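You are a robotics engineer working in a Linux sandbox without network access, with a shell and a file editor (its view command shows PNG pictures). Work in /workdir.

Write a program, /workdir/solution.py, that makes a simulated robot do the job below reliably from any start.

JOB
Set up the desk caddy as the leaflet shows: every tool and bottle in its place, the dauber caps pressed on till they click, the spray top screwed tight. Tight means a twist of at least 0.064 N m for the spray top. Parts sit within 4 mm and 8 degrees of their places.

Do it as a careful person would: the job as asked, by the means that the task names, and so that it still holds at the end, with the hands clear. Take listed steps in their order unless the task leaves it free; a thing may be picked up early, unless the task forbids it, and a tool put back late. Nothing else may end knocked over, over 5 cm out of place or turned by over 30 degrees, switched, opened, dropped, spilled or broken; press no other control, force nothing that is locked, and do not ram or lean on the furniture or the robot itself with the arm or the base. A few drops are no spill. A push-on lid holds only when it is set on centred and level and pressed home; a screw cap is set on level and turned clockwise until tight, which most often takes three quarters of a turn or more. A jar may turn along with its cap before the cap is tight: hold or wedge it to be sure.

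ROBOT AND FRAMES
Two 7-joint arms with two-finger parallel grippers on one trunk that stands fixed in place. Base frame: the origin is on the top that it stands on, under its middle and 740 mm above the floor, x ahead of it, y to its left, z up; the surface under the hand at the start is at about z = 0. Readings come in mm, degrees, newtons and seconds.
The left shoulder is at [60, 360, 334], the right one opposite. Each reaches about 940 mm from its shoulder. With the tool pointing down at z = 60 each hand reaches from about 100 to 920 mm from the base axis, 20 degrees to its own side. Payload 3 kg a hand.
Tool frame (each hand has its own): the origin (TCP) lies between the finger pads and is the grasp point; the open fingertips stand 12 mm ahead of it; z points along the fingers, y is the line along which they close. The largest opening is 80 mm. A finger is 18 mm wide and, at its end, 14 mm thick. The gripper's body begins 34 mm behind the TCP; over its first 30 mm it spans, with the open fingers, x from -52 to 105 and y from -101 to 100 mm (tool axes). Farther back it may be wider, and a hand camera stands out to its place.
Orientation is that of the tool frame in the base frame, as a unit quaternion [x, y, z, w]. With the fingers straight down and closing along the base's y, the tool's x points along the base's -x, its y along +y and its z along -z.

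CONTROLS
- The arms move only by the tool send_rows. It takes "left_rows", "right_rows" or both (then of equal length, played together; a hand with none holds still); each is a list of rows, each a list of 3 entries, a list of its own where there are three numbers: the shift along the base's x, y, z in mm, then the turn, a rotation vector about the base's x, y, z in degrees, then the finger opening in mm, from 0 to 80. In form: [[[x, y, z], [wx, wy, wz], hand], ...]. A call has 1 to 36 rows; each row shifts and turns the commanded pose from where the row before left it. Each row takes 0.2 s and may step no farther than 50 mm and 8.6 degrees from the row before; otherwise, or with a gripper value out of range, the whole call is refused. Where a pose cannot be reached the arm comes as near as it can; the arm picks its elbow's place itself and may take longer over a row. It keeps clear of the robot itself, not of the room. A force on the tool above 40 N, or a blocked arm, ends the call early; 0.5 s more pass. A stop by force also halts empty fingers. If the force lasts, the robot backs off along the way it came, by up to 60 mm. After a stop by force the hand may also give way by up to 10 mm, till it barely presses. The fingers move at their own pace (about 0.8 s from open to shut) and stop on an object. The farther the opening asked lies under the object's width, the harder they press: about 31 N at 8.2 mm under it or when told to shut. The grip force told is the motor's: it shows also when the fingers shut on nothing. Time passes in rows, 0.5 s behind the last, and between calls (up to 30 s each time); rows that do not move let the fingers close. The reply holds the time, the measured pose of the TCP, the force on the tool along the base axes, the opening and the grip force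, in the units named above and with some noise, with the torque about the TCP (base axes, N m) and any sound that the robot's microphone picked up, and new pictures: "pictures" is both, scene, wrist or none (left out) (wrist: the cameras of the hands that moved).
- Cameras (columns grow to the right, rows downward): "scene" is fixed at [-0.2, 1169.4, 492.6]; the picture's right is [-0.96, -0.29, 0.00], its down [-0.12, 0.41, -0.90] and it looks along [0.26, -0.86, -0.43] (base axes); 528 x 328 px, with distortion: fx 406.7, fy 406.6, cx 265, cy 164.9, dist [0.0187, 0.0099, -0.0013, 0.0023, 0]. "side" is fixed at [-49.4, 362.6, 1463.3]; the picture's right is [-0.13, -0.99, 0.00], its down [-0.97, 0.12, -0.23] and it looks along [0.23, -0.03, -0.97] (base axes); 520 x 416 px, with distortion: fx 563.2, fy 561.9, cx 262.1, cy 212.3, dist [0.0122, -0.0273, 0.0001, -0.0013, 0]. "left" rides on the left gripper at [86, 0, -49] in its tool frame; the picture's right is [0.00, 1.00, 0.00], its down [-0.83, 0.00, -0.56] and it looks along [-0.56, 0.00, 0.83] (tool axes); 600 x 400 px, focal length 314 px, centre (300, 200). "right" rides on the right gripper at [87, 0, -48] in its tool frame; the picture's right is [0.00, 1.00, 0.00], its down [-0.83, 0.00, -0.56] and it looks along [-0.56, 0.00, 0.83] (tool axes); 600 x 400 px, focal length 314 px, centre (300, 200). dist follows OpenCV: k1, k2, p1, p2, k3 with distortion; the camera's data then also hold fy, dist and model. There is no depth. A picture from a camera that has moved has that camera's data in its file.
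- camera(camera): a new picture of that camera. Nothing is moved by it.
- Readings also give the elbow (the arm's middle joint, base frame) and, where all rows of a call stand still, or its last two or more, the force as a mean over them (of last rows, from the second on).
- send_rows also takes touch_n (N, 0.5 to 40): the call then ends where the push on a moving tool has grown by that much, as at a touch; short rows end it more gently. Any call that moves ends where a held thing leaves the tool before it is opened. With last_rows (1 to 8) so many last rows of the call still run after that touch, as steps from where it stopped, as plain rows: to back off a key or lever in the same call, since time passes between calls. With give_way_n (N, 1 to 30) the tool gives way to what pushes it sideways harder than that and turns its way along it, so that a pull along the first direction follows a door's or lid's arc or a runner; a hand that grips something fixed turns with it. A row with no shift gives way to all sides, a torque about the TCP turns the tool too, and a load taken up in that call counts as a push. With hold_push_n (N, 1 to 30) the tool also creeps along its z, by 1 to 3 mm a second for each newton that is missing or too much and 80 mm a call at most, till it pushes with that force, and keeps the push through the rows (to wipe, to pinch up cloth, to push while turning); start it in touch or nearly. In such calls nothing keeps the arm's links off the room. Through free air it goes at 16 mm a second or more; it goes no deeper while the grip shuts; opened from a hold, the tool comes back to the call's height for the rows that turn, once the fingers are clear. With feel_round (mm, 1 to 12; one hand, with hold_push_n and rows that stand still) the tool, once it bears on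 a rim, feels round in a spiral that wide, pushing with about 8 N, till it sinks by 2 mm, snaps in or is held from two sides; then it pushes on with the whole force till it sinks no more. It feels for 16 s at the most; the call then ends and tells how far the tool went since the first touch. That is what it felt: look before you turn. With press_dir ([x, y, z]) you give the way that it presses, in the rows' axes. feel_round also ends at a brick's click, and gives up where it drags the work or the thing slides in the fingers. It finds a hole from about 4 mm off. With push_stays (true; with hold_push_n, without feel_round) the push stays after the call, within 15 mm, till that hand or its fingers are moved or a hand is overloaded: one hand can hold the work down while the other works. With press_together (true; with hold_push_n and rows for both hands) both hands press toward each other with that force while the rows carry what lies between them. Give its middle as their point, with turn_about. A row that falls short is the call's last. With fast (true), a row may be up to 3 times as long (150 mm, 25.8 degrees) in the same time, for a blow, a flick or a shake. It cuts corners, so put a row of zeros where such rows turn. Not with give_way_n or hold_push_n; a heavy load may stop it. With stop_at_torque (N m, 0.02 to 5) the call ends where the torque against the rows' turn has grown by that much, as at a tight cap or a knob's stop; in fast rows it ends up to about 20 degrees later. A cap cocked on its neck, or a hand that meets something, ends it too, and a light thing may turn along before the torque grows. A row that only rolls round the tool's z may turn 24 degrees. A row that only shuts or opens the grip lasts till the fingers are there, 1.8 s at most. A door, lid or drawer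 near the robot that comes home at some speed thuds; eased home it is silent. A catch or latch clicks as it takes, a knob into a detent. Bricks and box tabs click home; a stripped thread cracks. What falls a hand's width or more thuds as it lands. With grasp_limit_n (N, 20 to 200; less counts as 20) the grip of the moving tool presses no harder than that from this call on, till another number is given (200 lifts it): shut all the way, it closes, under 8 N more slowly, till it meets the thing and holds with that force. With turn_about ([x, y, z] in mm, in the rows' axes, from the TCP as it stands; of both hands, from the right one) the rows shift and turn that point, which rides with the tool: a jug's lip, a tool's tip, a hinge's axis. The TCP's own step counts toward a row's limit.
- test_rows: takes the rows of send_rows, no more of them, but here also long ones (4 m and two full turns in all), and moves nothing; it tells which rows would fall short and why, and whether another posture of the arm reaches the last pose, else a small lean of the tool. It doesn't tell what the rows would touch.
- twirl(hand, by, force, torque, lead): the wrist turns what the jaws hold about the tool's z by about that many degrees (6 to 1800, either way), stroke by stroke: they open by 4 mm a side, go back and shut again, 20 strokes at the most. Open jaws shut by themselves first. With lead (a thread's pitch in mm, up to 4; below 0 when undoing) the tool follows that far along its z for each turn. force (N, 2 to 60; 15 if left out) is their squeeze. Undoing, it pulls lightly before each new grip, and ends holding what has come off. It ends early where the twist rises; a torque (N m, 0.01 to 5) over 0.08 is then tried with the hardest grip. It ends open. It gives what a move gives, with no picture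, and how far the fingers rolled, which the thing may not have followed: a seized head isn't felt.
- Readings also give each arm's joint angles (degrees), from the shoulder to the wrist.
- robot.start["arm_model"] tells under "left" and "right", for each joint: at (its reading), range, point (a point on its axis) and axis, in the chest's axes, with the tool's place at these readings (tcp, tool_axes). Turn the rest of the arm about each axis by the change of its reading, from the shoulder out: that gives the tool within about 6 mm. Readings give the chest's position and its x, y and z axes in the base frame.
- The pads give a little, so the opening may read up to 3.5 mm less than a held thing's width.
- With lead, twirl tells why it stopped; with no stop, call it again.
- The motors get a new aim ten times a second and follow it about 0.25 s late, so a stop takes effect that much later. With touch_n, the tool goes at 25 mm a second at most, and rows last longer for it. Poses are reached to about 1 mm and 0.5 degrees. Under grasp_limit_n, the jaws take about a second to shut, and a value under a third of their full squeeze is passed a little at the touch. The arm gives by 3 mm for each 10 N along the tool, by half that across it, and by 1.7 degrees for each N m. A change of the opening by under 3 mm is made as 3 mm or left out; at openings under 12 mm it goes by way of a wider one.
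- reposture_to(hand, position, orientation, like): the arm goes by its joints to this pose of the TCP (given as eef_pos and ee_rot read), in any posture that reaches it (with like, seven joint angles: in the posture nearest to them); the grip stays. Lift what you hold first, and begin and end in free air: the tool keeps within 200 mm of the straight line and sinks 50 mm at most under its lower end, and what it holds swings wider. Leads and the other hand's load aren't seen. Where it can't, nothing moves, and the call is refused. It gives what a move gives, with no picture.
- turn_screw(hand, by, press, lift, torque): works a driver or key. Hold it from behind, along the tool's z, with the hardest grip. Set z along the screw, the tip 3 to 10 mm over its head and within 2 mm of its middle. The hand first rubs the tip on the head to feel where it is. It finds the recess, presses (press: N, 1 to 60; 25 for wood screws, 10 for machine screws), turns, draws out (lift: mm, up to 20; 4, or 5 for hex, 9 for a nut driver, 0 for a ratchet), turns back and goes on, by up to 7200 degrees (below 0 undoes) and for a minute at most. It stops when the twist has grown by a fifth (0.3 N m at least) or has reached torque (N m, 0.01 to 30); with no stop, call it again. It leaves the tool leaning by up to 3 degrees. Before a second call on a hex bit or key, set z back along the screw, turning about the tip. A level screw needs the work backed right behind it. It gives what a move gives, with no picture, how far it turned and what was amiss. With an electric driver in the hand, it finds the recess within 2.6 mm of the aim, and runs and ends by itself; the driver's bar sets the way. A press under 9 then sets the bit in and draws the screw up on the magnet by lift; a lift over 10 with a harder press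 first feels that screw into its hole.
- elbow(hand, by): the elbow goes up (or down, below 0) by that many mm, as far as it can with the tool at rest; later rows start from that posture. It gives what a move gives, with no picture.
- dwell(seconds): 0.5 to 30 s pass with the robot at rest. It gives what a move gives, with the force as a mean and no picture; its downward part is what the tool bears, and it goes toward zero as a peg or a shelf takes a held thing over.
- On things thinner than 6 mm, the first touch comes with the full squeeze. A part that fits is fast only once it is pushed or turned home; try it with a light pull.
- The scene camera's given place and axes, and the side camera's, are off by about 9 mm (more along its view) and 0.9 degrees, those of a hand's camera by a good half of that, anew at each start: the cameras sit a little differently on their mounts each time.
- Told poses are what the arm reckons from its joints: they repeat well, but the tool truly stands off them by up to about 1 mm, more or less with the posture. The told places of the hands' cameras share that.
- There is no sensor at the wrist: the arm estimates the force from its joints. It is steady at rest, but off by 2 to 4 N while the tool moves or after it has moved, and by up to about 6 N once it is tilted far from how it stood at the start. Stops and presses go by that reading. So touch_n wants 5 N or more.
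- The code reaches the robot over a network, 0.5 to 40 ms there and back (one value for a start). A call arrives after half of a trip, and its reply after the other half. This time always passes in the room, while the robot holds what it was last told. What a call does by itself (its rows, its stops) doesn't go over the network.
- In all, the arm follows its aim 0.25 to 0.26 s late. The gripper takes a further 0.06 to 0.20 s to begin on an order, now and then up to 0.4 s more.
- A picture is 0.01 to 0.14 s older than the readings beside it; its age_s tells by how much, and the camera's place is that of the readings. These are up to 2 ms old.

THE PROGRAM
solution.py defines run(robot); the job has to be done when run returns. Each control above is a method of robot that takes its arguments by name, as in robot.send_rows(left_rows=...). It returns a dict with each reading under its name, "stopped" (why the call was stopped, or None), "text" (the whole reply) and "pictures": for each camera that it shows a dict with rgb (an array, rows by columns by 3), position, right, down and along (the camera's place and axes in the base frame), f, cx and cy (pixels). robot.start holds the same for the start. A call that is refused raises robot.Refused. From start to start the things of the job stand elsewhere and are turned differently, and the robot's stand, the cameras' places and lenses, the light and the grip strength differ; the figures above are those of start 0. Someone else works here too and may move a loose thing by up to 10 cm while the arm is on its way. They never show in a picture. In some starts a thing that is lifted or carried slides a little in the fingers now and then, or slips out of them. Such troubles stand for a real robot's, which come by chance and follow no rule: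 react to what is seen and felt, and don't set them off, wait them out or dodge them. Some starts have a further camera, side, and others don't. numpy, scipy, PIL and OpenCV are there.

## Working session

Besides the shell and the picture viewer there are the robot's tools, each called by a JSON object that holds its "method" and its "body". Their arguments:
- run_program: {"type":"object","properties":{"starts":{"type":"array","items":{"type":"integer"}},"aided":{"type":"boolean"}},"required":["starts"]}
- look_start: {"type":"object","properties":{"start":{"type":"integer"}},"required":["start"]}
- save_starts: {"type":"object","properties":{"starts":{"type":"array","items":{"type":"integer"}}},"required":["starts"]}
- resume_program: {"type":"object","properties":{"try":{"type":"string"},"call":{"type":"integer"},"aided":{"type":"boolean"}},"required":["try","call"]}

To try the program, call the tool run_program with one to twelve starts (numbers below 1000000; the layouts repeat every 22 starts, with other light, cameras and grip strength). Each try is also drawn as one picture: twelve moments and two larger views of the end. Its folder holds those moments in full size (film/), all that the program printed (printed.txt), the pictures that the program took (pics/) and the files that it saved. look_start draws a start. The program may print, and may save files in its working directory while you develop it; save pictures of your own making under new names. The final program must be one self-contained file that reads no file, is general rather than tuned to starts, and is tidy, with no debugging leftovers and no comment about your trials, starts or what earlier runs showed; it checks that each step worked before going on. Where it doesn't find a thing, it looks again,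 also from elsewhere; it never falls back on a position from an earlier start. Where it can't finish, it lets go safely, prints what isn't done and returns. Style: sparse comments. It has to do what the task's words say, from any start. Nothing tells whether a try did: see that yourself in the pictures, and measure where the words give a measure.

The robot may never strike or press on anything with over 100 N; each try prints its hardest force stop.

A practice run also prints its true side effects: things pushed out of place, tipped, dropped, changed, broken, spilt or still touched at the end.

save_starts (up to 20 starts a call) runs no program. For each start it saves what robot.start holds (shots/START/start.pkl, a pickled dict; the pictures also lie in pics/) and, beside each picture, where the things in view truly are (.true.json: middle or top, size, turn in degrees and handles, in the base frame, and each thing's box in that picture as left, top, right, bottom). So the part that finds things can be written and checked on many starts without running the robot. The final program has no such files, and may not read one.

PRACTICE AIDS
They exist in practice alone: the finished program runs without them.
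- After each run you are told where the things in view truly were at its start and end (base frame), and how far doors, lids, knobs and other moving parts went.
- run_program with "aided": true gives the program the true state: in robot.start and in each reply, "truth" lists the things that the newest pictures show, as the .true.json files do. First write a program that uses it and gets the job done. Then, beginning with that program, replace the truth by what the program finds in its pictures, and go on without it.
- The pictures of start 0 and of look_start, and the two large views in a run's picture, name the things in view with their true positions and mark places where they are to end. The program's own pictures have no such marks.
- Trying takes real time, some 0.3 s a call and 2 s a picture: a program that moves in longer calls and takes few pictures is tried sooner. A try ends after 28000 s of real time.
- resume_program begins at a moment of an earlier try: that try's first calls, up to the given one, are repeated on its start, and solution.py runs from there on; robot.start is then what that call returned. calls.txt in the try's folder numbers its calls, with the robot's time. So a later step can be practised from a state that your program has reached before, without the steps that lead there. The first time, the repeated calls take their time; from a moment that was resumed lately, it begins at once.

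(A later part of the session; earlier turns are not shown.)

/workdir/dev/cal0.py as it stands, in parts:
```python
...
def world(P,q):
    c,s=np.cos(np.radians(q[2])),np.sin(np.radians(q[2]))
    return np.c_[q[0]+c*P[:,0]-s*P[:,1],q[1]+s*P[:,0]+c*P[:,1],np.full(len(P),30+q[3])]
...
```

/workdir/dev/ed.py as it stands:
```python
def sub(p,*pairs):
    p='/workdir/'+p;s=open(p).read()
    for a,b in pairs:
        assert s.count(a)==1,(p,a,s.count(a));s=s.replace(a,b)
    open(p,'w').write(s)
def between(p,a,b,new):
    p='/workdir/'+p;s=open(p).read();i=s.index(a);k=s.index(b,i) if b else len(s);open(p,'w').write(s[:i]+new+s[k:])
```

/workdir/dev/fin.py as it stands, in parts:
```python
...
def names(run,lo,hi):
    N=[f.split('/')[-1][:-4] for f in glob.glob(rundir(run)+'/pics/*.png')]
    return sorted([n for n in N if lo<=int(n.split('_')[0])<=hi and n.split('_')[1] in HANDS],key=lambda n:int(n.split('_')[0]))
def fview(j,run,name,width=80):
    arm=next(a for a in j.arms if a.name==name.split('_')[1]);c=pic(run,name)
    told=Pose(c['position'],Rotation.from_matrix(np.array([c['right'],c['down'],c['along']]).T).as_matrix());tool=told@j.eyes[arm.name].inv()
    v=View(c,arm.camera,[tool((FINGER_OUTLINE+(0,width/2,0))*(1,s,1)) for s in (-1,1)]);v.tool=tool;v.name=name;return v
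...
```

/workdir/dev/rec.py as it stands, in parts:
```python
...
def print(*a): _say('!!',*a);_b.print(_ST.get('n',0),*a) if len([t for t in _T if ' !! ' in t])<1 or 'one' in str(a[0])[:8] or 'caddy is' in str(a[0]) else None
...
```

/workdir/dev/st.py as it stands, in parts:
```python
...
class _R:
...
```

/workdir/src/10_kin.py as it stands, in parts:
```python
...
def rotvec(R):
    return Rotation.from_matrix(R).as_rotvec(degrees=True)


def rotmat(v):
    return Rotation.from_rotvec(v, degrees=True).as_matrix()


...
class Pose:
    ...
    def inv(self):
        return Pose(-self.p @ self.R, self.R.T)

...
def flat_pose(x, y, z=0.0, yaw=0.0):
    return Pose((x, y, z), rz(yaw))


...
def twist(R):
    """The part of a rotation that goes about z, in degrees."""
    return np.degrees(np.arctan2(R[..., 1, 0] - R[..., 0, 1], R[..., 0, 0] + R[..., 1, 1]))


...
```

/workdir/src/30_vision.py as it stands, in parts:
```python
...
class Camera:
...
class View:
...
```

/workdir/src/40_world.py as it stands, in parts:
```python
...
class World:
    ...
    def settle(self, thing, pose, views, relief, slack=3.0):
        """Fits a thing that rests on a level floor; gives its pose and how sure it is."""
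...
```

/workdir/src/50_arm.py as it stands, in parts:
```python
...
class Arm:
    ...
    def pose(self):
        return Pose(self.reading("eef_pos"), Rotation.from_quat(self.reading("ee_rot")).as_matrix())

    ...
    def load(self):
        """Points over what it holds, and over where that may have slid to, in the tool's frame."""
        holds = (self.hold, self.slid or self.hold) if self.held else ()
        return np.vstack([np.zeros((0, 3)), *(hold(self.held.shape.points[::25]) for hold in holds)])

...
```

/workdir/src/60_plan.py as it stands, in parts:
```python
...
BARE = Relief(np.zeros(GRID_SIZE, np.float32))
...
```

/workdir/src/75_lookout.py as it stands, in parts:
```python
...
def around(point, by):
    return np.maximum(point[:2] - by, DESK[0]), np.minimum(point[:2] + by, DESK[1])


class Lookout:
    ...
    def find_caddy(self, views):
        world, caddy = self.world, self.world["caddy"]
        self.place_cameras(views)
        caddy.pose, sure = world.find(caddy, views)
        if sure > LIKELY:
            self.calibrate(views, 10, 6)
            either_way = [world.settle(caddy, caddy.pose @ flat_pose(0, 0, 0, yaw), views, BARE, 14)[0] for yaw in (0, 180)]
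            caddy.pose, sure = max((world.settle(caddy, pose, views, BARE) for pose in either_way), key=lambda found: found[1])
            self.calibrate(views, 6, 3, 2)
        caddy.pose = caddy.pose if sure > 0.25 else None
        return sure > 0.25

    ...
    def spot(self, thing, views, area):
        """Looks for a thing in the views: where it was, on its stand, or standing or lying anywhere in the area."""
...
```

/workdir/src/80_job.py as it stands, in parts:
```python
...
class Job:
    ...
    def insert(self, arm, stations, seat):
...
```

```bash
cd /workdir; python - <<'E'
import sys; sys.path.insert(0,'dev')
from ed import sub
sub('src/75_lookout.py',
('''            either_way = [world.settle(caddy, caddy.pose @ flat_pose(0, 0, 0, yaw), views, BARE, 14)[0] for yaw in (0, 180)]
            caddy.pose, sure = max((world.settle(caddy, pose, views, BARE) for pose in either_way), key=lambda found: found[1])
''','''            # Its rows of holes also fit fairly well the other way round, or a hole farther on.
            rivals = [world.settle(caddy, caddy.pose @ flat_pose(along, 0, 0, yaw), views, BARE, 14)[0]
                      for along, yaw in product((0, -25, 25, -50, 50), (0, 180))]
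            caddy.pose, sure = max((world.settle(caddy, pose, views, BARE) for pose in rivals), key=lambda found: found[1])
'''))
E
cd dev; export OMP_NUM_THREADS=1; cat > t_c700.py <<'E'
from fin import *
import st
run='063_start700';r=st._R();r.start=pickle.load(open('/workdir/shots/700/start.pkl','rb'));j=Job(r);lo=j.lookout;W=j.world;c=W['caddy']
j.eyes={a.name:a.pose.inv()@View(r.start['pictures'][a.name],Camera()).told for a in j.arms}
V=[fview(j,run,n) for n in names(run,1,46)];t0=time.time()
f0,s0=World.find,World.settle
def f(s,*a,**k):
    p,su=f0(s,*a,**k);print('find',np.round(p.p),round(twist(p.R)),round(su,2),f'{time.time()-t0:.0f}s',flush=True);return p,su
def g(s,*a,**k):
    p,su=s0(s,*a,**k)
    if len(a)==4: print('  settle',np.round(p.p),round(twist(p.R)),round(su,2),f'{time.time()-t0:.0f}s',flush=True)
    return p,su
World.find,World.settle=f,g
print(lo.find_caddy(V),np.round(c.pose.p),round(twist(c.pose.R)),f'{time.time()-t0:.0f}s',[np.r_[a.camera.error.p,rotvec(a.camera.error.R)].round(1).tolist() for a in j.arms])
E
timeout 70 python t_c700.py
```

```text
find [304. 314.   0.] -87 0.71 5s
  settle [303. 312.  -0.] -87 0.87 12s
  settle [303. 312.  -0.] 93 0.42 13s
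  settle [302. 332.  -0.] -87 0.25 13s
  settle [302. 331.  -0.] 93 0.27 14s
  settle [304. 291.  -0.] -87 0.25 14s
  settle [305. 280.  -0.] 93 0.23 15s
  settle [300. 362.  -0.] -87 0.25 15s
  settle [301. 351.  -0.] 93 0.32 15s
  settle [306. 262.  -0.] -87 0.24 16s
  settle [307. 256.  -0.] 93 0.18 16s
True [303. 312.  -0.] -87 18s [[-4.5, 0.0, 7.1, 0.1, -0.4, -0.2], [6.2, 1.9, 11.0, -0.1, -0.0, -0.2]]
```

```bash
cd /workdir; cp dev/good063/75_lookout.py src/; python - <<'E'
import cv2,numpy as np,json,glob
R='runs/063_start702/pics/'
N=sorted([f.split('/')[-1][:-4] for f in glob.glob(R+'*.png') if not f.split('/')[-1].startswith('000')],key=lambda n:int(n.split('_')[0]))
ims=[]
for n in N[36:76:2]:
    im=cv2.imread(R+n+'.png');c=json.load(open(R+n+'.json'))
    cv2.putText(im,n+str(np.round(c['position'])),(5,28),0,0.9,(0,255,255),2);ims.append(im)
cv2.imwrite('view/d702.png',cv2.resize(np.vstack([np.hstack(ims[k:k+5]) for k in range(0,20,5)]),None,fx=0.5,fy=0.5,interpolation=cv2.INTER_AREA))
E
cd dev; export OMP_NUM_THREADS=1; cat > t_c700.py <<'E'
from fin import *
import st
run='063_start700';r=st._R();r.start=pickle.load(open('/workdir/shots/700/start.pkl','rb'));j=Job(r);lo=j.lookout;W=j.world;c=W['caddy']
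j.eyes={a.name:a.pose.inv()@View(r.start['pictures'][a.name],Camera()).told for a in j.arms}
for a,e in zip(j.arms,([-4.5,0,7.1,.1,-.4,-.2],[6.2,1.9,11,-.1,0,-.2])): a.camera.error=Pose(e[:3],rotmat(np.array(e[3:])))
for N in (['081_left','086_left'],['144_left','149_left'],['206_left','217_left']):
    c.pose=flat_pose(303,312,0,-87);V=[fview(j,run,n) for n in N];s=W.settle(c,c.pose,V,BARE)[1]
    f=lo.spot(c,V,around(c.centre,200+c.shape.reach));print(N,round(s,2),f,np.round(c.pose.p),round(twist(c.pose.R)),round(W.settle(c,c.pose,V,BARE)[1],2),flush=True)
E
timeout 25 python t_c700.py
```

```text
['081_left', '086_left'] 0.66 True [304. 313.   0.] -87 0.66
['144_left', '149_left'] 0.12 True [305. 254.   0.] -87 0.51
['206_left', '217_left'] 0.14 True [306. 254.   0.] -87 0.47
```

View /workdir/view/d702.png

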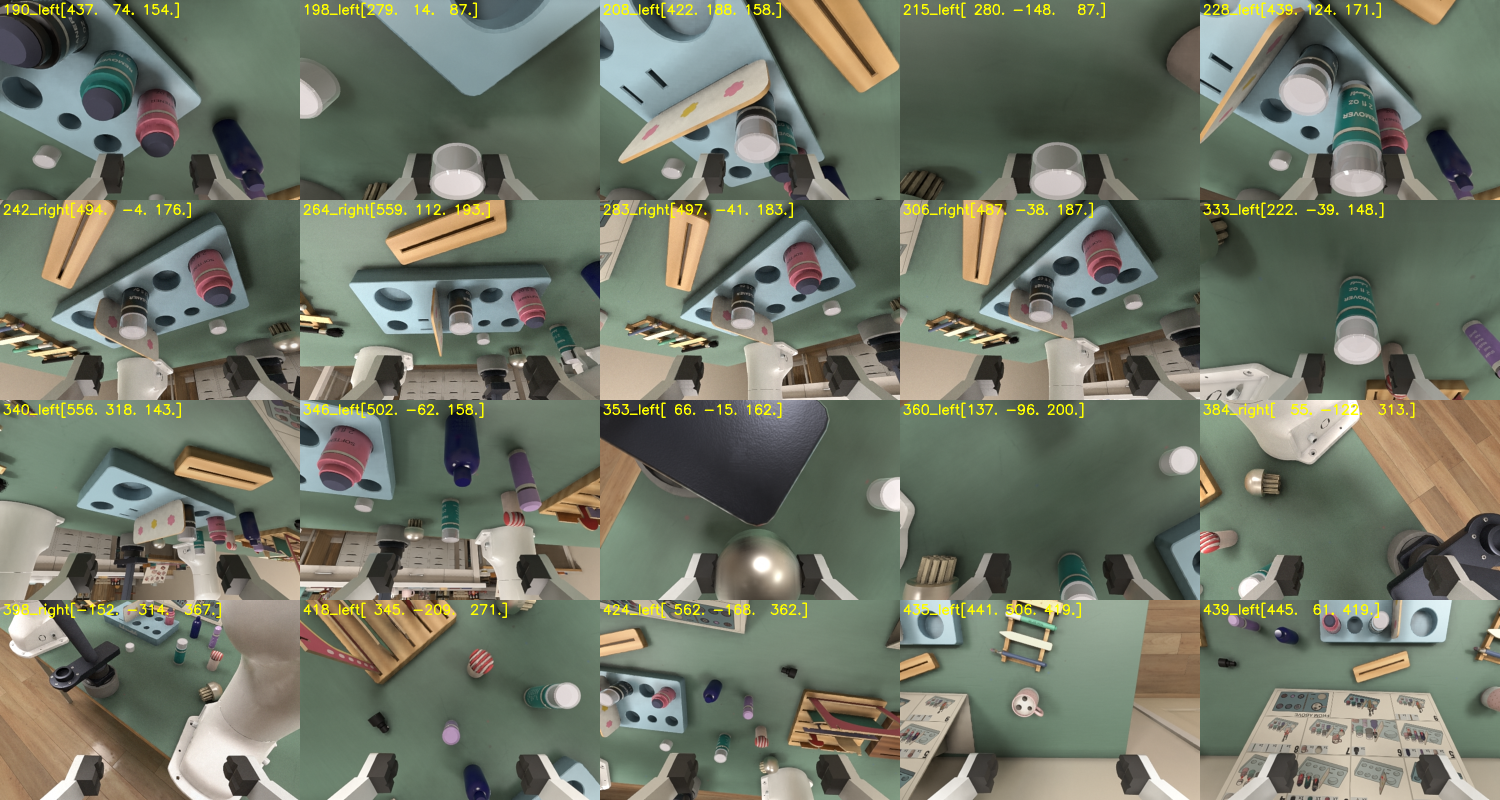

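```bash
cd /workdir; for f in $(grep -l "cap: it won't go in" runs/0[456]*/trace.txt); do echo "== $f"; grep -B7 -m2 "cap: it won't go in" $f | grep "feel\|odd\|hold\|!!" | cut -c1-110; done | head -70; grep -n '"cap"\|CAPS\|cap' src/20_shapes.py | cut -c1-170 | head; grep -h -A6 "insert .* cap" runs/054*/trace.txt | grep feel | awk '{print $4,$(NF-5),$(NF-4),$(NF-3)}' | head -14; awk '$1>=198 && $1<=218' runs/063_start702/calls.txt | awk '{printf "%s:%s:%s ", $1,$2,substr($4,1,4)}'
```

```text
== runs/040_start358/trace.txt
145 t309   hold [0.  0.1 0. ] [-0. -0.  0.] like 0.92 own w 30.8  
146 t313   feel False left [ 0.2  0.5 -0.5] F[ 1. -0.  1.]
147 t315   feel True left [ 0.6  0.7 11.8] F[ 1. -1.  1.]
149 t333   feel True left [-0.2  0.  11.6] F[-1.  2.  1.]
150 t334 !! first cap: it won't go in
== runs/040_start372/trace.txt
202 t403   hold [0.1 0.  0.5] [ 0.  0. -0.] like 0.96 own w 31.2  
203 t407   feel False left [-0.3 -0.2 -0.3] F[1. 2. 1.]
204 t408   feel True left [-0.2 -0.2 12.1] F[0. 2. 1.]
206 t426   feel True left [-0.2  0.6 13.1] F[0. 1. 1.]
207 t427 !! second cap: it won't go in
== runs/043_start376/trace.txt
233 t462   hold [-0.  -0.1 -0.2] [-0.  -0.1  0. ] like 0.94 own w 31.5  
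234 t467   feel False left [ 0.5 -0.2 -0.6] F[-1.  0.  0.]
235 t468   feel True left [ 0.4 -0.1 11.7] F[-2.  0. -0.]
237 t486   feel True left [ 0.2  0.4 10.9] F[-1.  0.  1.]
238 t487 !! third cap: it won't go in
== runs/043_start383/trace.txt
175 t374   hold [0.  0.  0.2] [0. 0. 0.] like 0.98 own w 31.2  
176 t378   feel False left [-0.5 -0.4  0.2] F[ 0. -0.  1.]
177 t380   feel True left [-0.2 -0.5 11.5] F[ 1. -0.  1.]
179 t398   feel True left [-0.5  0.4 11.4] F[ 1. -0.  5.]
180 t399 !! second cap: it won't go in
== runs/043_start384/trace.txt
192 t438   hold [ 0.1 -0.   0.4] [ 0.  -0.2 -0. ] like 0.98 own w 31.7  
193 t442   feel False left [ 0.  -0.1  0.3] F[-0. -3.  0.]
194 t444   feel True left [ 0.2  0.1 11.4] F[ 1. -4.  0.]
196 t462   feel True left [-1.  -0.4 10. ] F[ 2. -4.  0.]
197 t463 !! second cap: it won't go in
== runs/043_start392/trace.txt
243 t477   hold [-0.   0.  -0.5] [-0. -0.  0.] like 0.97 own w 31.3  
244 t481   feel False left [-0.4  0.2 -0.3] F[-0.  1.  0.]
245 t482   feel True left [-0.1  0.5 11.6] F[ 1. -0.  1.]
247 t501   feel True left [ 1.6  1.4 10.3] F[-0.  1.  1.]
248 t502 !! third cap: it won't go in
== runs/044_start397/trace.txt
219 t434   hold [0.8 0.1 0.7] [-0.1 -0.1 -0. ] like 0.93 own w 31.6  
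220 t437   feel False left [-0.2  0.3  0.2] F[ 1.  0. -3.]
221 t438   feel True left [ 0.1  0.1 13.1] F[ 0.  0. -2.]
223 t456   feel True left [ 0.2 -0.1 12.1] F[ 0.  1. -1.]
224 t458 !! first cap: it won't go in
== runs/044_start399/trace.txt
177 t341   hold [ 0.1 -0.   0.4] [ 0. -0. -0.] like 0.95 own w 31.6  
178 t346   feel False left [0.4 0.1 0.1] F[1. 1. 2.]
179 t347   feel True left [ 0.4  0.4 12.5] F[-1.  1.  2.]
181 t365   feel True left [-0.6  2.4 11.7] F[1. 0. 3.]
182 t366 !! first cap: it won't go in
== runs/044_start402/trace.txt
226 t459   hold [0.1 0.  0.7] [ 0.  -0.2 -0. ] like 0.98 own w 30.8  
227 t463   feel False left [ 0.2 -0.  -0.5] F[1. 0. 0.]
228 t464   feel True left [ 0.1 -0.4 12.8] F[ 0.  1. -0.]
230 t483   feel True left [ 0.4 -0.1 12.8] F[0. 0. 2.]
231 t484 !! third cap: it won't go in
== runs/044_start403/trace.txt
301 t535   hold [ 0.  -0.  -0.1] [ 0.  -0.1 -0. ] like 0.97 own w 31.6  
302 t539   feel False left [0.4 0.1 0.1] F[-1.  2. -0.]
303 t541   feel True left [ 0.6  0.2 11.7] F[-1.  2. -0.]
305 t559   feel True left [-0.3  0.5 10.6] F[ 2.  0. -1.]
306 t560 !! third cap: it won't go in
== runs/044_start410/trace.txt
285 t507   hold [ 0.2 -0.  -0.3] [-0.  -0.2 -0. ] like 0.98 own w 31.2  
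286 t511   feel False left [0.2 0.1 0.2] F[-2.  1.  2.]
287 t513   feel True left [ 0.6  0.7 12.2] F[-1.  2.  2.]
289 t531   feel True left [-0.3 -0.3 10.9] F[-2.  2.  0.]
290 t532 !! first cap: it won't go in
343 t616   hold [0.1 0.2 0.1] [-0.1  0.1 -0. ] like 0.96 own w 31.0  
344 t620   feel False left [ 0.3  0.1 -0.2] F[-3.  1.  2.]
345 t622   feel True left [ 0.7  0.3 12.8] F[-2.  1.  3.]
347 t640   feel True left [-0.3  1.4 12.3] F[-3.  2.  4.]
218:    "cap": Shape(Part([(16, 0, "frost"), (16.1, 17.6, "white"), (14.2, 19, "white")]), rests=(0, 90)),
261:CAPS = ("first cap", "second cap", "third cap")
262:CAP_OVER = Pose(UP * SHAPES["cap"].height, rx(180))
272:    **{cap: Seat(dauber, Pose((0, 0, 65.5)), 13) for cap, dauber in zip(CAPS, DAUBERS)},
False 1.2 0.3] F[
True [-0.3 -0.3 5.1]
False 0.1 -0.6 0.5]
True 0.3 0.6 11.2]
False 0.1 -0.5 -0.8]
True [-0.2 0.7 11.5]
False 0.4 -0. ]
True 0.7 0.9 11.8]
False 0.5 -0. ]
True 0.5 0.9 11.2]
False 0.1 -0.1] F[
True 0.7 11.2] F[
False 0. -0.1 0.1]
True 0.4 0.6 11.8]
198:402.0:test 199:405.7:send 200:407.1:send 201:409.3:send 202:410.2:send 203:413.7:test 204:417.9:send 205:419.2:test 206:427.5:send 207:429.6:send 208:430.5:send 209:431.6:test 210:437.7:send 211:438.6:send 212:443.1:test 213:444.0:send 214:445.8:repo 215:446.9:repo 216:448.0:repo 217:449.1:repo 218:450.7:repo 
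```

```bash
cd /workdir; ls; ls dev src; wc -l solution.py; diff -rq src dev/good063
```

```text
__pycache__
dev
pics
runs
shots
solution.py
src
start0
view
dev:
acc_a.pkl
base0.py
build.py
cal0.py
cal2.pkl
calls.py
cl.py
domeset.py
drops.py
ed.py
ev.py
exp1.py
exp10.py
exp11.py
exp12.py
exp2.py
exp3.py
exp4.py
exp5.py
exp6.py
exp7.py
exp8.py
exp9.py
exp_meas.py
exp_screw.py
exp_survey.py
fake.py
fin.py
fitcol.py
fitcol2.py
fitcol3.py
geo.py
good049
good050
good053
good054
good060
good063
hl.py
hooks.py
ins.py
ins2.py
kin0.py
lg.py
mkfound.py
mosaic.py
ortho.py
pickerr.py
post.pkl
pv.py
rec.py
rep.pkl
sb.py
scr.py
slides.py
st.py
survey_acc.pkl
sv.py
swings.pkl
swings2.pkl
t_427.py
t_b660.py
t_block.py
t_blue.py
t_blue2.py
t_body.py
t_body2.py
t_c700.py
t_cal.py
t_cal2.py
t_co.py
t_cr.py
t_cup.py
t_cup2.py
t_cup3.py
t_d678.py
t_dome.py
t_dome2.py
t_dome3.py
t_dome4.py
t_dome5.py
t_dome6.py
t_dome7.py
t_drag.py
t_f.py
t_f2.py
t_f3.py
t_f4.py
t_f5.py
t_fing.py
t_flat.py
t_hold.py
t_hold2.py
t_hold3.py
t_keep.py
t_l14.py
t_l14b.py
t_lane.py
t_lane2.py
t_lean.py
t_lean2.py
t_lean3.py
t_lean4.py
t_m660.py
t_m660b.py
t_meet.py
t_meet2.py
t_mouth.py
t_near.py
t_nw.py
t_nw2.py
t_one.py
t_own.py
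t_own2.py
t_p2.py
t_path.py
t_pb.py
t_pinch.py
t_pinch2.py
t_plan.py
t_plan2.py
t_probe.py
t_probe2.py
t_r10.py
t_rack.py
t_ref.py
t_ref2.py
t_refu.py
t_refu2.py
t_refu3.py
t_refu4.py
t_refu5.py
t_refu6.py
t_refu7.py
t_rel.py
t_rep.py
t_rep2.py
t_rep3.py
t_route.py
t_rul.py
t_rul2.py
t_rul3.py
t_s678.py
t_sc.py
t_search.py
t_seeds.py
t_shape.py
t_shove.py
t_side.py
t_side2.py
t_slant.py
t_smoke.py
t_sp.py
t_spot.py
t_stock.py
t_stock2.py
t_stuck.py
t_tests.py
t_tw.py
t_tw2.py
t_tw3.py
t_w678.py
t_why.py
t_world.py
tab.py
top.py
tr.py
tune.py
tune_caddy.py
twists.pkl
v.py

src:
10_kin.py
20_shapes.py
30_vision.py
40_world.py
50_arm.py
60_plan.py
70_pilot.py
75_lookout.py
80_job.py
2897 solution.py
```

```bash
cd /workdir; cat src/80_job.py
```

```text
# ---------------------------------------------------------------- the job

PITCH, TIGHT, NOTCH = 3.0, 0.085, 15
PECKS = [(0, 0), (1.7, 0), (-1.7, 0), (0, 2), (0, -2), (3.4, 0), (-3.4, 0), (0, 4), (0, -4)]


class Job:
    def __init__(self, robot):
        readings = dict(robot.start)
        self.arms = [Arm(name, robot, readings) for name in HANDS]
        self.world = World([arm.chain.shoulder for arm in self.arms])
        self.planner = Planner(self.world, self.arms)
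        self.pilot = Pilot(self.planner)
        self.lookout = Lookout(self.pilot)
        self.things = [self.world[name] for name in SEATS]

    def holder(self, thing):
        return next((arm for arm in self.arms if arm.held is thing), None)

    def done(self, thing):
        return thing.seated and not thing.doubted and (thing.fast or thing.kind not in ("cap", "spray top"))

    def reach(self, thing, pick):
        """Grips a thing after a close look at it; gives the height from which the hand came down."""
        arm, grip, planned = pick.arm, pick.grip, levelled(thing, thing.pose)
        hover = hover_over(thing, planned, grip)
        station = self.pilot.travel(arm, pick.stations, hover, grip.opening)
        hold, view = station.tool.inv() @ planned, arm.look()
        found = self.lookout.spot(thing, [view], around(thing.centre, 120))
        if thing.kind in TOOLS and thing.sought:
            found, thing.sought = found or self.lookout.sight(thing, [view], FAINT), False
        if found and thing.kind == "cap":
            thing.pose = by_mouth(thing.pose, view)
        goal = levelled(thing, thing.pose) @ hold.inv()
        self.lookout.audit(view)
        off = norm(goal.p - station.tool.p)
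        if not found or off > 6 or norm(rotvec(goal.R @ station.tool.R.T)) > 8 or not arm.can_glide(goal):
            thing.doubted = bool(not found or off > 12)
            raise Setback("it isn't where it was")
        if arm.feel((goal.raised(hover - 2), 5), (goal, 5)) and arm.pose.p[2] > goal.p[2] + 2:
            self.planner.barred.append((arm, station.tool))
            raise Bump(arm)
        try:
            arm.grasp(thing, hold, goal, grip)
        finally:
            thing.doubted = arm.held is not thing
        return hover

    def take(self, thing, pick):
        arm, hover = pick.arm, self.reach(thing, pick)
        self.lookout.check_hold(arm, [arm.glide(arm.pose.raised(hover), mm=10, look=True)])

    def shove(self, thing, arm, stations, shift):
        """Pushes a thing along the desk with the shut fingertips."""
        station = self.pilot.travel(arm, stations, 40, 0)
        self.planner.barred.append((arm, station.tool))
        if not arm.can_glide(station.tool, station.tool.shifted(0.7 * shift)):
            raise NoWay(f"the {arm.name} hand can't push it that way")
        arm.set_fingers(0)
        if not arm.feel((station.tool, 5)):
            arm.feel((station.tool.shifted(shift), 4), force=10)
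        moved, back = (arm.pose.p - station.tool.p) * (1, 1, 0), arm.pose.shifted(-6 * unit(shift))
        self.world.lose(thing, thing.centre + moved)
        arm.glide(back, back.raised(40), mm=10)
        if norm(moved) < 15:
            raise Setback("it won't slide")

    def hand_over(self, giver, taken, stations):
        thing, taker, opening = giver.held, self.planner.other(giver), taken.opening + 12
        self.pilot.travel(giver, stations[:1])
        self.pilot.travel(taker, stations[1:], opening=opening, alone=False)
        giver.glide(backed(stations[0].tool, -MEETING_GAP))

        def seen_from(tool):
            return taker.glide(tool, look=True).without(*giver.screens(), edge=3)

        try:
            views = [seen_from(self.planner.sidelong(taker, stations[1].tool, side)) for side in (-1, 1)]
            self.lookout.check_hold(giver, views)
            goal = thing.pose @ taken.pose
            if not hands_fit(giver.grip(), taken, 7) or not taker.can_glide(stations[1].tool, backed(goal, 45), goal):
                raise Setback("the hands can't meet")
            taker.glide(stations[1].tool)
            views.append(seen_from(backed(goal, 45)))
            goal = fit(thing.shape, thing.pose, views, (1, 1, 1, 0.5, 0.5, 0.5), slack=1.5)[0] @ taken.pose
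            if taker.feel((goal, 5)):
                raise Setback("the other hand touched it too soon")
            taker.grasp(thing, taken.pose.inv(), goal, taken)
        except Setback:
            self.planner.barred.append((taker, stations[1].tool))
            taker.set_fingers(opening)
            taker.glide(stations[1].tool)
            raise
        giver.let_go(giver.grip().opening + 10)
        giver.glide(stations[0].tool)
        taker.glide(backed(taker.pose, 50))

    def release(self, arm):
        """Lets go of what has been set down, and gives the view from above it."""
        thing, grip = arm.held, arm.grip()
        arm.ease()
        arm.let_go(grip.opening)
        return arm.glide(arm.pose.raised(hover_over(thing, thing.pose, grip)), mm=15, look=True)

    def put_down(self, arm, stations, pose):
        thing = arm.held
        self.pilot.travel(arm, stations, 40)
        self.lookout.check_hold(arm, [arm.look()])
        lows = [(arm.pose @ hold)(thing.shape.corners)[:, 2].min() for hold in (arm.hold, arm.slid or arm.hold)]
        arm.feel((arm.pose.raised(5 - min(lows)), 4), (arm.pose.raised(-max(lows) - 5), 1.5), force=6)
        view, near = self.release(arm), thing.centre
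        # Back where it has lain before, it has no ways left but the barred ones.
        if returns := sum(alike(pose.p, pose.R, before) for before in thing.rests):
            self.planner.barred.clear()
        thing.rests.append(pose)
        thing.pose = pose.shifted((near - pose(thing.shape.centre)) * (1, 1, 0))
        if not self.lookout.spot(thing, [view], around(near, 40)):
            self.world.lose(thing, near)
        if returns > 3:
            raise Impasse("it gets no further")

    def aim(self, arm, seat):
        """The tool's pose with the held thing in the seat, by a fresh look at both, and whether its own camera looked."""
        thing, place = arm.held, None
        plain = thing.kind not in (*TOOLS, "divider") and not arm.balks
        plain = plain and arm.sees(self.world.seat(thing, seat)(UP * seat.depth))
        for own in (True, False, True) if plain else (False, True):
            views = [arm.look()] if own else self.lookout.witness(arm)
            if views:
                self.lookout.check_hold(arm, views, over_seat=True)
                place = None if plain and arm.slid else self.lookout.sight_seat(thing, seat, views)
            if place:
                break
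            plain = False
        else:
            self.world[seat.host].doubted = self.world["caddy"].doubted = True
            raise Setback(f"the {seat.host} doesn't look as it should")
        if thing.shape.order:
            R = min(place.R @ spins_of(thing), key=lambda R: norm(rotvec(R @ thing.pose.R.T)))
        else:
            R = aligned(thing.pose.R[:, 2], UP) @ thing.pose.R
        return Pose(place.p, R) @ arm.hold.inv(), own

    def lower(self, arm, goal, depth):
        """Lowers the load gently past the rim and on till it stands; gives how far above its seat it ends."""
        legs = [(goal.raised(depth + up), mm) for up, mm in ((9, 4), (4, 2), (-4, 1))]
        if not arm.feel(*(leg for leg in legs if leg[0].p[2] < arm.pose.p[2] - 1), force=6):
            arm.feel(*[(goal.raised(4), 5)] * (depth > 14), (goal.raised(-5), 2))
        return arm.pose.p[2] - goal.p[2]

    def find_way_in(self, arm, goal, depth):
        """Lowers the load into its seat, feeling for the way where it meets a rim; tells whether it got there."""
        kind = arm.held.kind
        slack = 0.4 * depth if kind in TOOLS else 4 if kind == "spray top" else 3
        above, would_drag = self.lower(arm, goal, depth), kind in ("spray top", *TOOLS)
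        for x, y in PECKS if would_drag else ():
            if slack < above < depth + 5:
                aside = goal.shifted(rz(heading(goal.R[:, 1]) - 90) @ (x, y, 0))
                arm.glide(arm.pose.at_height(goal.p[2] + depth + 5), aside.raised(depth + 5), mm=6)
                above = self.lower(arm, aside, depth)
        if not would_drag and slack < above < depth + 5:
            arm.send(arm.still(10), hold_push_n=10, press_dir=[0, 0, -1], feel_round=4)
            arm.feel((arm.pose.at_height(goal.p[2] - 5), 3))
        return abs(arm.pose.p[2] - goal.p[2]) < slack

    def insert(self, arm, stations, seat):
        thing, depth = arm.held, seat.depth
        station = self.pilot.travel(arm, stations, depth + HOVER)
        for _ in range(3):
            goal, own = self.aim(arm, seat)
            if norm(goal.p - station.tool.p) > 10 or norm(rotvec(goal.R @ station.tool.R.T)) > 6:
                raise Setback("it has shifted in the fingers")
            above = goal.raised(depth + 12)
            if not own or (norm((above.p - arm.pose.p)[:2]) < 3 and norm(rotvec(goal.R @ arm.pose.R.T)) < 1.5):
                break
            arm.glide(above, mm=10)
        if not self.find_way_in(arm, goal, depth):
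            arm.ease()
            arm.glide(arm.pose.at_height(max(arm.pose.p[2] + 10, goal.p[2] + depth + HOVER)), mm=10)
            raise Setback("it won't go in")
        if thing.kind == "spray top":
            return self.screw(arm)
        view = self.release(arm)
        thing.pose, thing.host, thing.fast = self.world.seat(thing, seat), self.world[seat.host], "snap" in arm.heard
        seen = thing.kind in TOOLS or self.lookout.sight(thing, [view], LIKELY)
        thing.doubted = thing.kind == "cup" or arm.balks > 0 or not seen

    def put_back(self, arm):
        """Returns the divider, which can't be taken up from the bare desk, to its holder."""
        divider, stations = arm.held, []
        if self.world["holder"].pose is not None:
            pose, relief = self.world.seat(divider, HOLDER_SEAT), self.world.relief(divider)
            stations = self.planner.stations_for(arm, divider, pose, arm.grip(), relief, HOLDER_SEAT.depth + HOVER)
        if not stations:
            raise Setback("there is nowhere to put it")
        self.insert(arm, stations, HOLDER_SEAT)

    def press(self, cap):
        """Pushes a cap home with the shut fingertips."""
        top = cap.pose(UP * cap.shape.height)
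        options = [(stations[0].cost + 3 * arm.parked, arm, stations) for arm in self.arms
                   if (stations := self.planner.press_points(arm, top))]
        if not options:
            raise Impasse("no hand gets at it")
        _, arm, stations = min(options, key=lambda option: option[0])
        station = self.pilot.travel(arm, stations, 10, 0)
        arm.set_fingers(0)
        arm.heard = ""
        arm.feel((station.tool.raised(-9), 2))
        for _ in range(14):
            if "snap" not in arm.heard:
                arm.bear(32)
        cap.fast, proud = "snap" in arm.heard, arm.pose.p[2] > station.tool.p[2]
        arm.ease()
        arm.glide(station.tool.raised(10), mm=10)
        if not cap.fast:
            cap.doubted, cap.host = True, None if proud else cap.host
            raise Setback("it didn't click")

    def screw(self, arm):
        """Turns the top on its neck till it is tight, pushing on it so that the bottle stands fast."""
        top, start, width = arm.held, arm.pose, arm.width
        axis, twists, before = Pose(top.pose.p), top.twists, len(top.twists)
        arm.held, top.host = None, self.world[SEATS[top.name].host]
        relief = self.world.relief(top, top.host)

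        def rolled(angle, notches):
            sunk = np.diff(np.minimum(7, PITCH * NOTCH / 360 * np.array([before, notches])))
            return (axis @ Pose(R=rz(angle)) @ axis.inv() @ start).raised(-sunk[0])

        def free(sense):
            chain = arm.chain
            for angle in range(NOTCH, 121, NOTCH):
                tool, wrist = rolled(sense * angle, 99), arm.posture[6] - sense * angle * chain.axis[6, 2]
                room = self.planner.room(tool.p[None], tool.R[None], 30, relief)[0]
                if np.isinf(room) or not chain.low[6] + 2 < wrist < chain.high[6] - 2 or not arm.can_glide(tool):
                    return angle - NOTCH
            return 120

        def rise(count):
            """How far the last twists lie over the first ones, when the thread was loose."""
            return np.mean(twists[-count:]) - np.mean(twists[:40]) if len(twists) > 46 else 0.0

        fore = free(-1)
        back = min(free(1), 120 - fore) if fore < 120 else 0
        first, push = 0, 19
        while True:
            for _ in range(7):
                if arm.push < push - 4:
                    arm.bear(push + 4)
            for angle in range(first, -fore, -NOTCH):
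                arm.bear(push, -NOTCH, turn_about=((axis.p - rolled(angle, 0).p) * (1, 1, 0)).tolist())
                twists.append(float(arm.reading("wrist_torque")[2]))
            top.fast = bool(rise(8) > 2.5 * TIGHT or (len(twists) > 62 and max(rise(16), rise(40) + 0.015) > TIGHT))
            if len(twists) > 55 and rise(8) < 0.11:
                push = min(push + 3, 28)
            arm.ease()
            arm.set_fingers(width + 8)
            if top.fast or len(twists) > before + 140 or fore + back == 0:
                break
            first, again = back, rolled(back, len(twists))
            arm.glide(arm.pose.towards(again, 0.1))
            arm.glide(again)
            arm.set_fingers(0)
            if abs(arm.width - width) > 3:
                top.doubted = True
                raise Setback("it isn't on its neck")
        top.pose = self.world.seat(top).raised(-6)
        view = arm.glide(arm.pose.raised(40), mm=15, look=True)
        top.doubted = not self.lookout.sight(top, [view], LIKELY)
        if not top.fast:
            raise Impasse("it doesn't feel tight")

    def carry_on(self, arm, errand):
        """One step onward with what the hand holds."""
        grip = arm.grip()
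        as_meant = norm(grip.pose(FINGER_OUTLINE) - arm.meant.pose(FINGER_OUTLINE)).max() < 4
        stations = errand.seatings(arm, grip) or (errand.seatings(arm, arm.meant) if as_meant else [])
        direct = stations[0].cost if stations and arm.balks < 3 else np.inf
        resting = errand.resting_cost(grip)
        aims = ["seat", "pass"] * bool(errand.seat) + ["rest"] * bool(np.isinf(resting))
        for cost, taken in islice(errand.passes(arm, grip, aims), 12) if direct > PASS_COST + 3 else ():
            meeting = self.planner.meeting(arm, grip, taken, MEETING_GAP) if cost + 2 < min(direct, resting + 4) else None
            if meeting:
                return self.hand_over(arm, taken, meeting)
        rest = errand.rest(arm, grip) if resting + 3 < direct else None
        if rest:
            return self.put_down(arm, *rest)
        if stations:
            return self.insert(arm, stations, SEATS[arm.held.name])
        if arm.held.kind == "divider":
            return self.put_back(arm)
        raise Setback("there is nowhere to put it")

    def blocker(self, thing):
        """A loose thing that is in the way of taking this one."""
        loose = [other for other in self.things if other is not thing and other.pose is not None and other.host is None
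                 and norm(other.centre - thing.centre) < 180]
        loose.sort(key=lambda other: norm(other.centre - thing.centre))
        for count in range(1, 4):
            for others in combinations(loose, count):
                if Errand(self.planner, thing, relief=self.world.relief(thing, *others)).reaching_cost(25) < 25:
                    return others[0]
        return None

    def step(self, thing, to_seat):
        """Does the next thing that this one needs."""
        needed = (self.world["caddy"], self.world[SEATS[thing.name].host], thing)
        for other in self.world.things.values():
            if other.doubted or (other.pose is None and other in needed):
                return self.lookout.seek(other)
        if thing.seated and thing.kind == "cap":
            return self.press(thing)
        errand = Errand(self.planner, thing, self.world.seat(thing) if to_seat else None)
        arm = self.holder(thing)
        if arm:
            return self.carry_on(arm, errand)
        pick = errand.pick(relays=not thing.seated)
        if pick.arm and thing.seated:
            self.reach(thing, pick)
            return self.screw(pick.arm)
        if pick.arm:
            return self.take(thing, pick)
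        if thing.seated:
            raise Impasse("no hand gets at it")
        blocker = self.blocker(thing)
        if blocker:
            return self.set_aside(blocker)
        pick = errand.pinch()
        if pick.arm:
            self.take(thing, pick)
            return self.abandon(thing)
        shove = errand.shove()
        if shove:
            return self.shove(thing, *shove)
        # What lies out of reach hasn't had a close look, and may only be a lookalike.
        place = thing.centre
        if thing.host is None:
            self.world.lose(thing, place)
            self.lookout.seek(thing, widely=True)
        raise Impasse("no hand gets at it") if norm(thing.centre - place) < 30 else Setback("it isn't where it seemed")

    def persist(self, thing, to_seat, finished):
        setbacks = 0
        for _ in range(40):
            if finished():
                return
            try:
                self.step(thing, to_seat)
            except Setback as setback:
                print(f"{thing.name}: {setback}")
                self.recover(setback)
                setbacks += 0.5 if isinstance(setback, NoWay) else 1
                if setbacks > 7 or isinstance(setback, Impasse):
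                    break
        self.abandon(thing)

    def set_aside(self, thing):
        before = len(thing.rests)
        self.persist(thing, False, lambda: len(thing.rests) > before)

    def recover(self, setback):
        if isinstance(setback, Dropped):
            arm, thing = setback.arm, setback.arm.held
            self.world.lose(thing, arm.pose.p)
            arm.let_go(arm.opening + 20)
            arm.call("dwell", seconds=5)
        for thing in self.world.things.values() if isinstance(setback, Bump) else ():
            if thing.pose is not None and thing.host is None and thing.name != "leaflet" and not self.holder(thing):
                thing.doubted |= thing.name == "caddy" or bool(norm(thing.centre - setback.place) < 80 + thing.shape.reach)
        for arm in self.arms:
            arm.balks += not isinstance(setback, NoWay)
            if not arm.held and not arm.parked and arm.pose.p[2] < 120:
                with suppress(Setback):
                    if arm.opening == 0 and arm.width > 1:
                        arm.set_fingers(arm.width + 10)
                    arm.glide(arm.pose.raised(20), mm=10)

    def abandon(self, thing):
        """Sets down what can't be brought to its seat."""
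        for _ in range(4):
            try:
                if arm := self.holder(thing):
                    self.carry_on(arm, Errand(self.planner, thing))
            except Setback as setback:
                self.recover(setback)
        if arm := self.holder(thing):
            with suppress(Setback):
                arm.feel((arm.pose.at_height(10), 5))
                self.release(arm)
            arm.held = None
            self.world.lose(thing, arm.pose.p)

    def clear_ways(self, first):
        """Moves aside what would be harder to reach once the things before it, from this one on, stand in the caddy."""
        start = self.things.index(first)
        for k, thing in list(enumerate(self.things))[start + 1:]:
            if thing.pose is not None and not thing.seated:
                now = Errand(self.planner, thing)
                later = Errand(self.planner, thing, relief=self.world.relief(thing, as_seated=self.things[start:k]))
                cost = later.reaching_cost(16)
                if cost > 16 and (min(now.reaching_cost(), now.pinch().cost) + 3 < cost
                                  or (start and np.isinf(cost) and self.blocker(thing))):
                    self.set_aside(thing)

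    def get_bearings(self):
        for scatter in (0, 40, 60):
            try:
                return self.lookout.take_stock(scatter)
            except Setback as setback:
                print(f"Looking round: {setback}")
        raise Impasse("the desk can't be made out")

    def work(self):
        self.get_bearings()
        for goes in (2, 1, 1):
            for thing, _ in product(self.things, range(goes)):
                host = self.world[SEATS[thing.name].host]
                if not self.done(thing) and (host.seated or host.name == "caddy"):
                    if thing in self.things[:2]:
                        self.clear_ways(thing)
                    self.planner.barred.clear()
                    self.persist(thing, True, lambda: self.done(thing))
            self.lookout.inspect()
            if all(map(self.done, self.things)):
                break

    def withdraw(self):
        for arm in self.arms:
            with suppress(Setback):
                self.pilot.park(arm)


def run(robot):
    job = Job(robot)
    try:
        job.work()
    except Setback as setback:
        print(f"Stopped: {setback}")
    job.withdraw()
    left = [thing.name for thing in job.things if not job.done(thing)]
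    print("Not done: " + ", ".join(left) if left else "The caddy is set up.")
```

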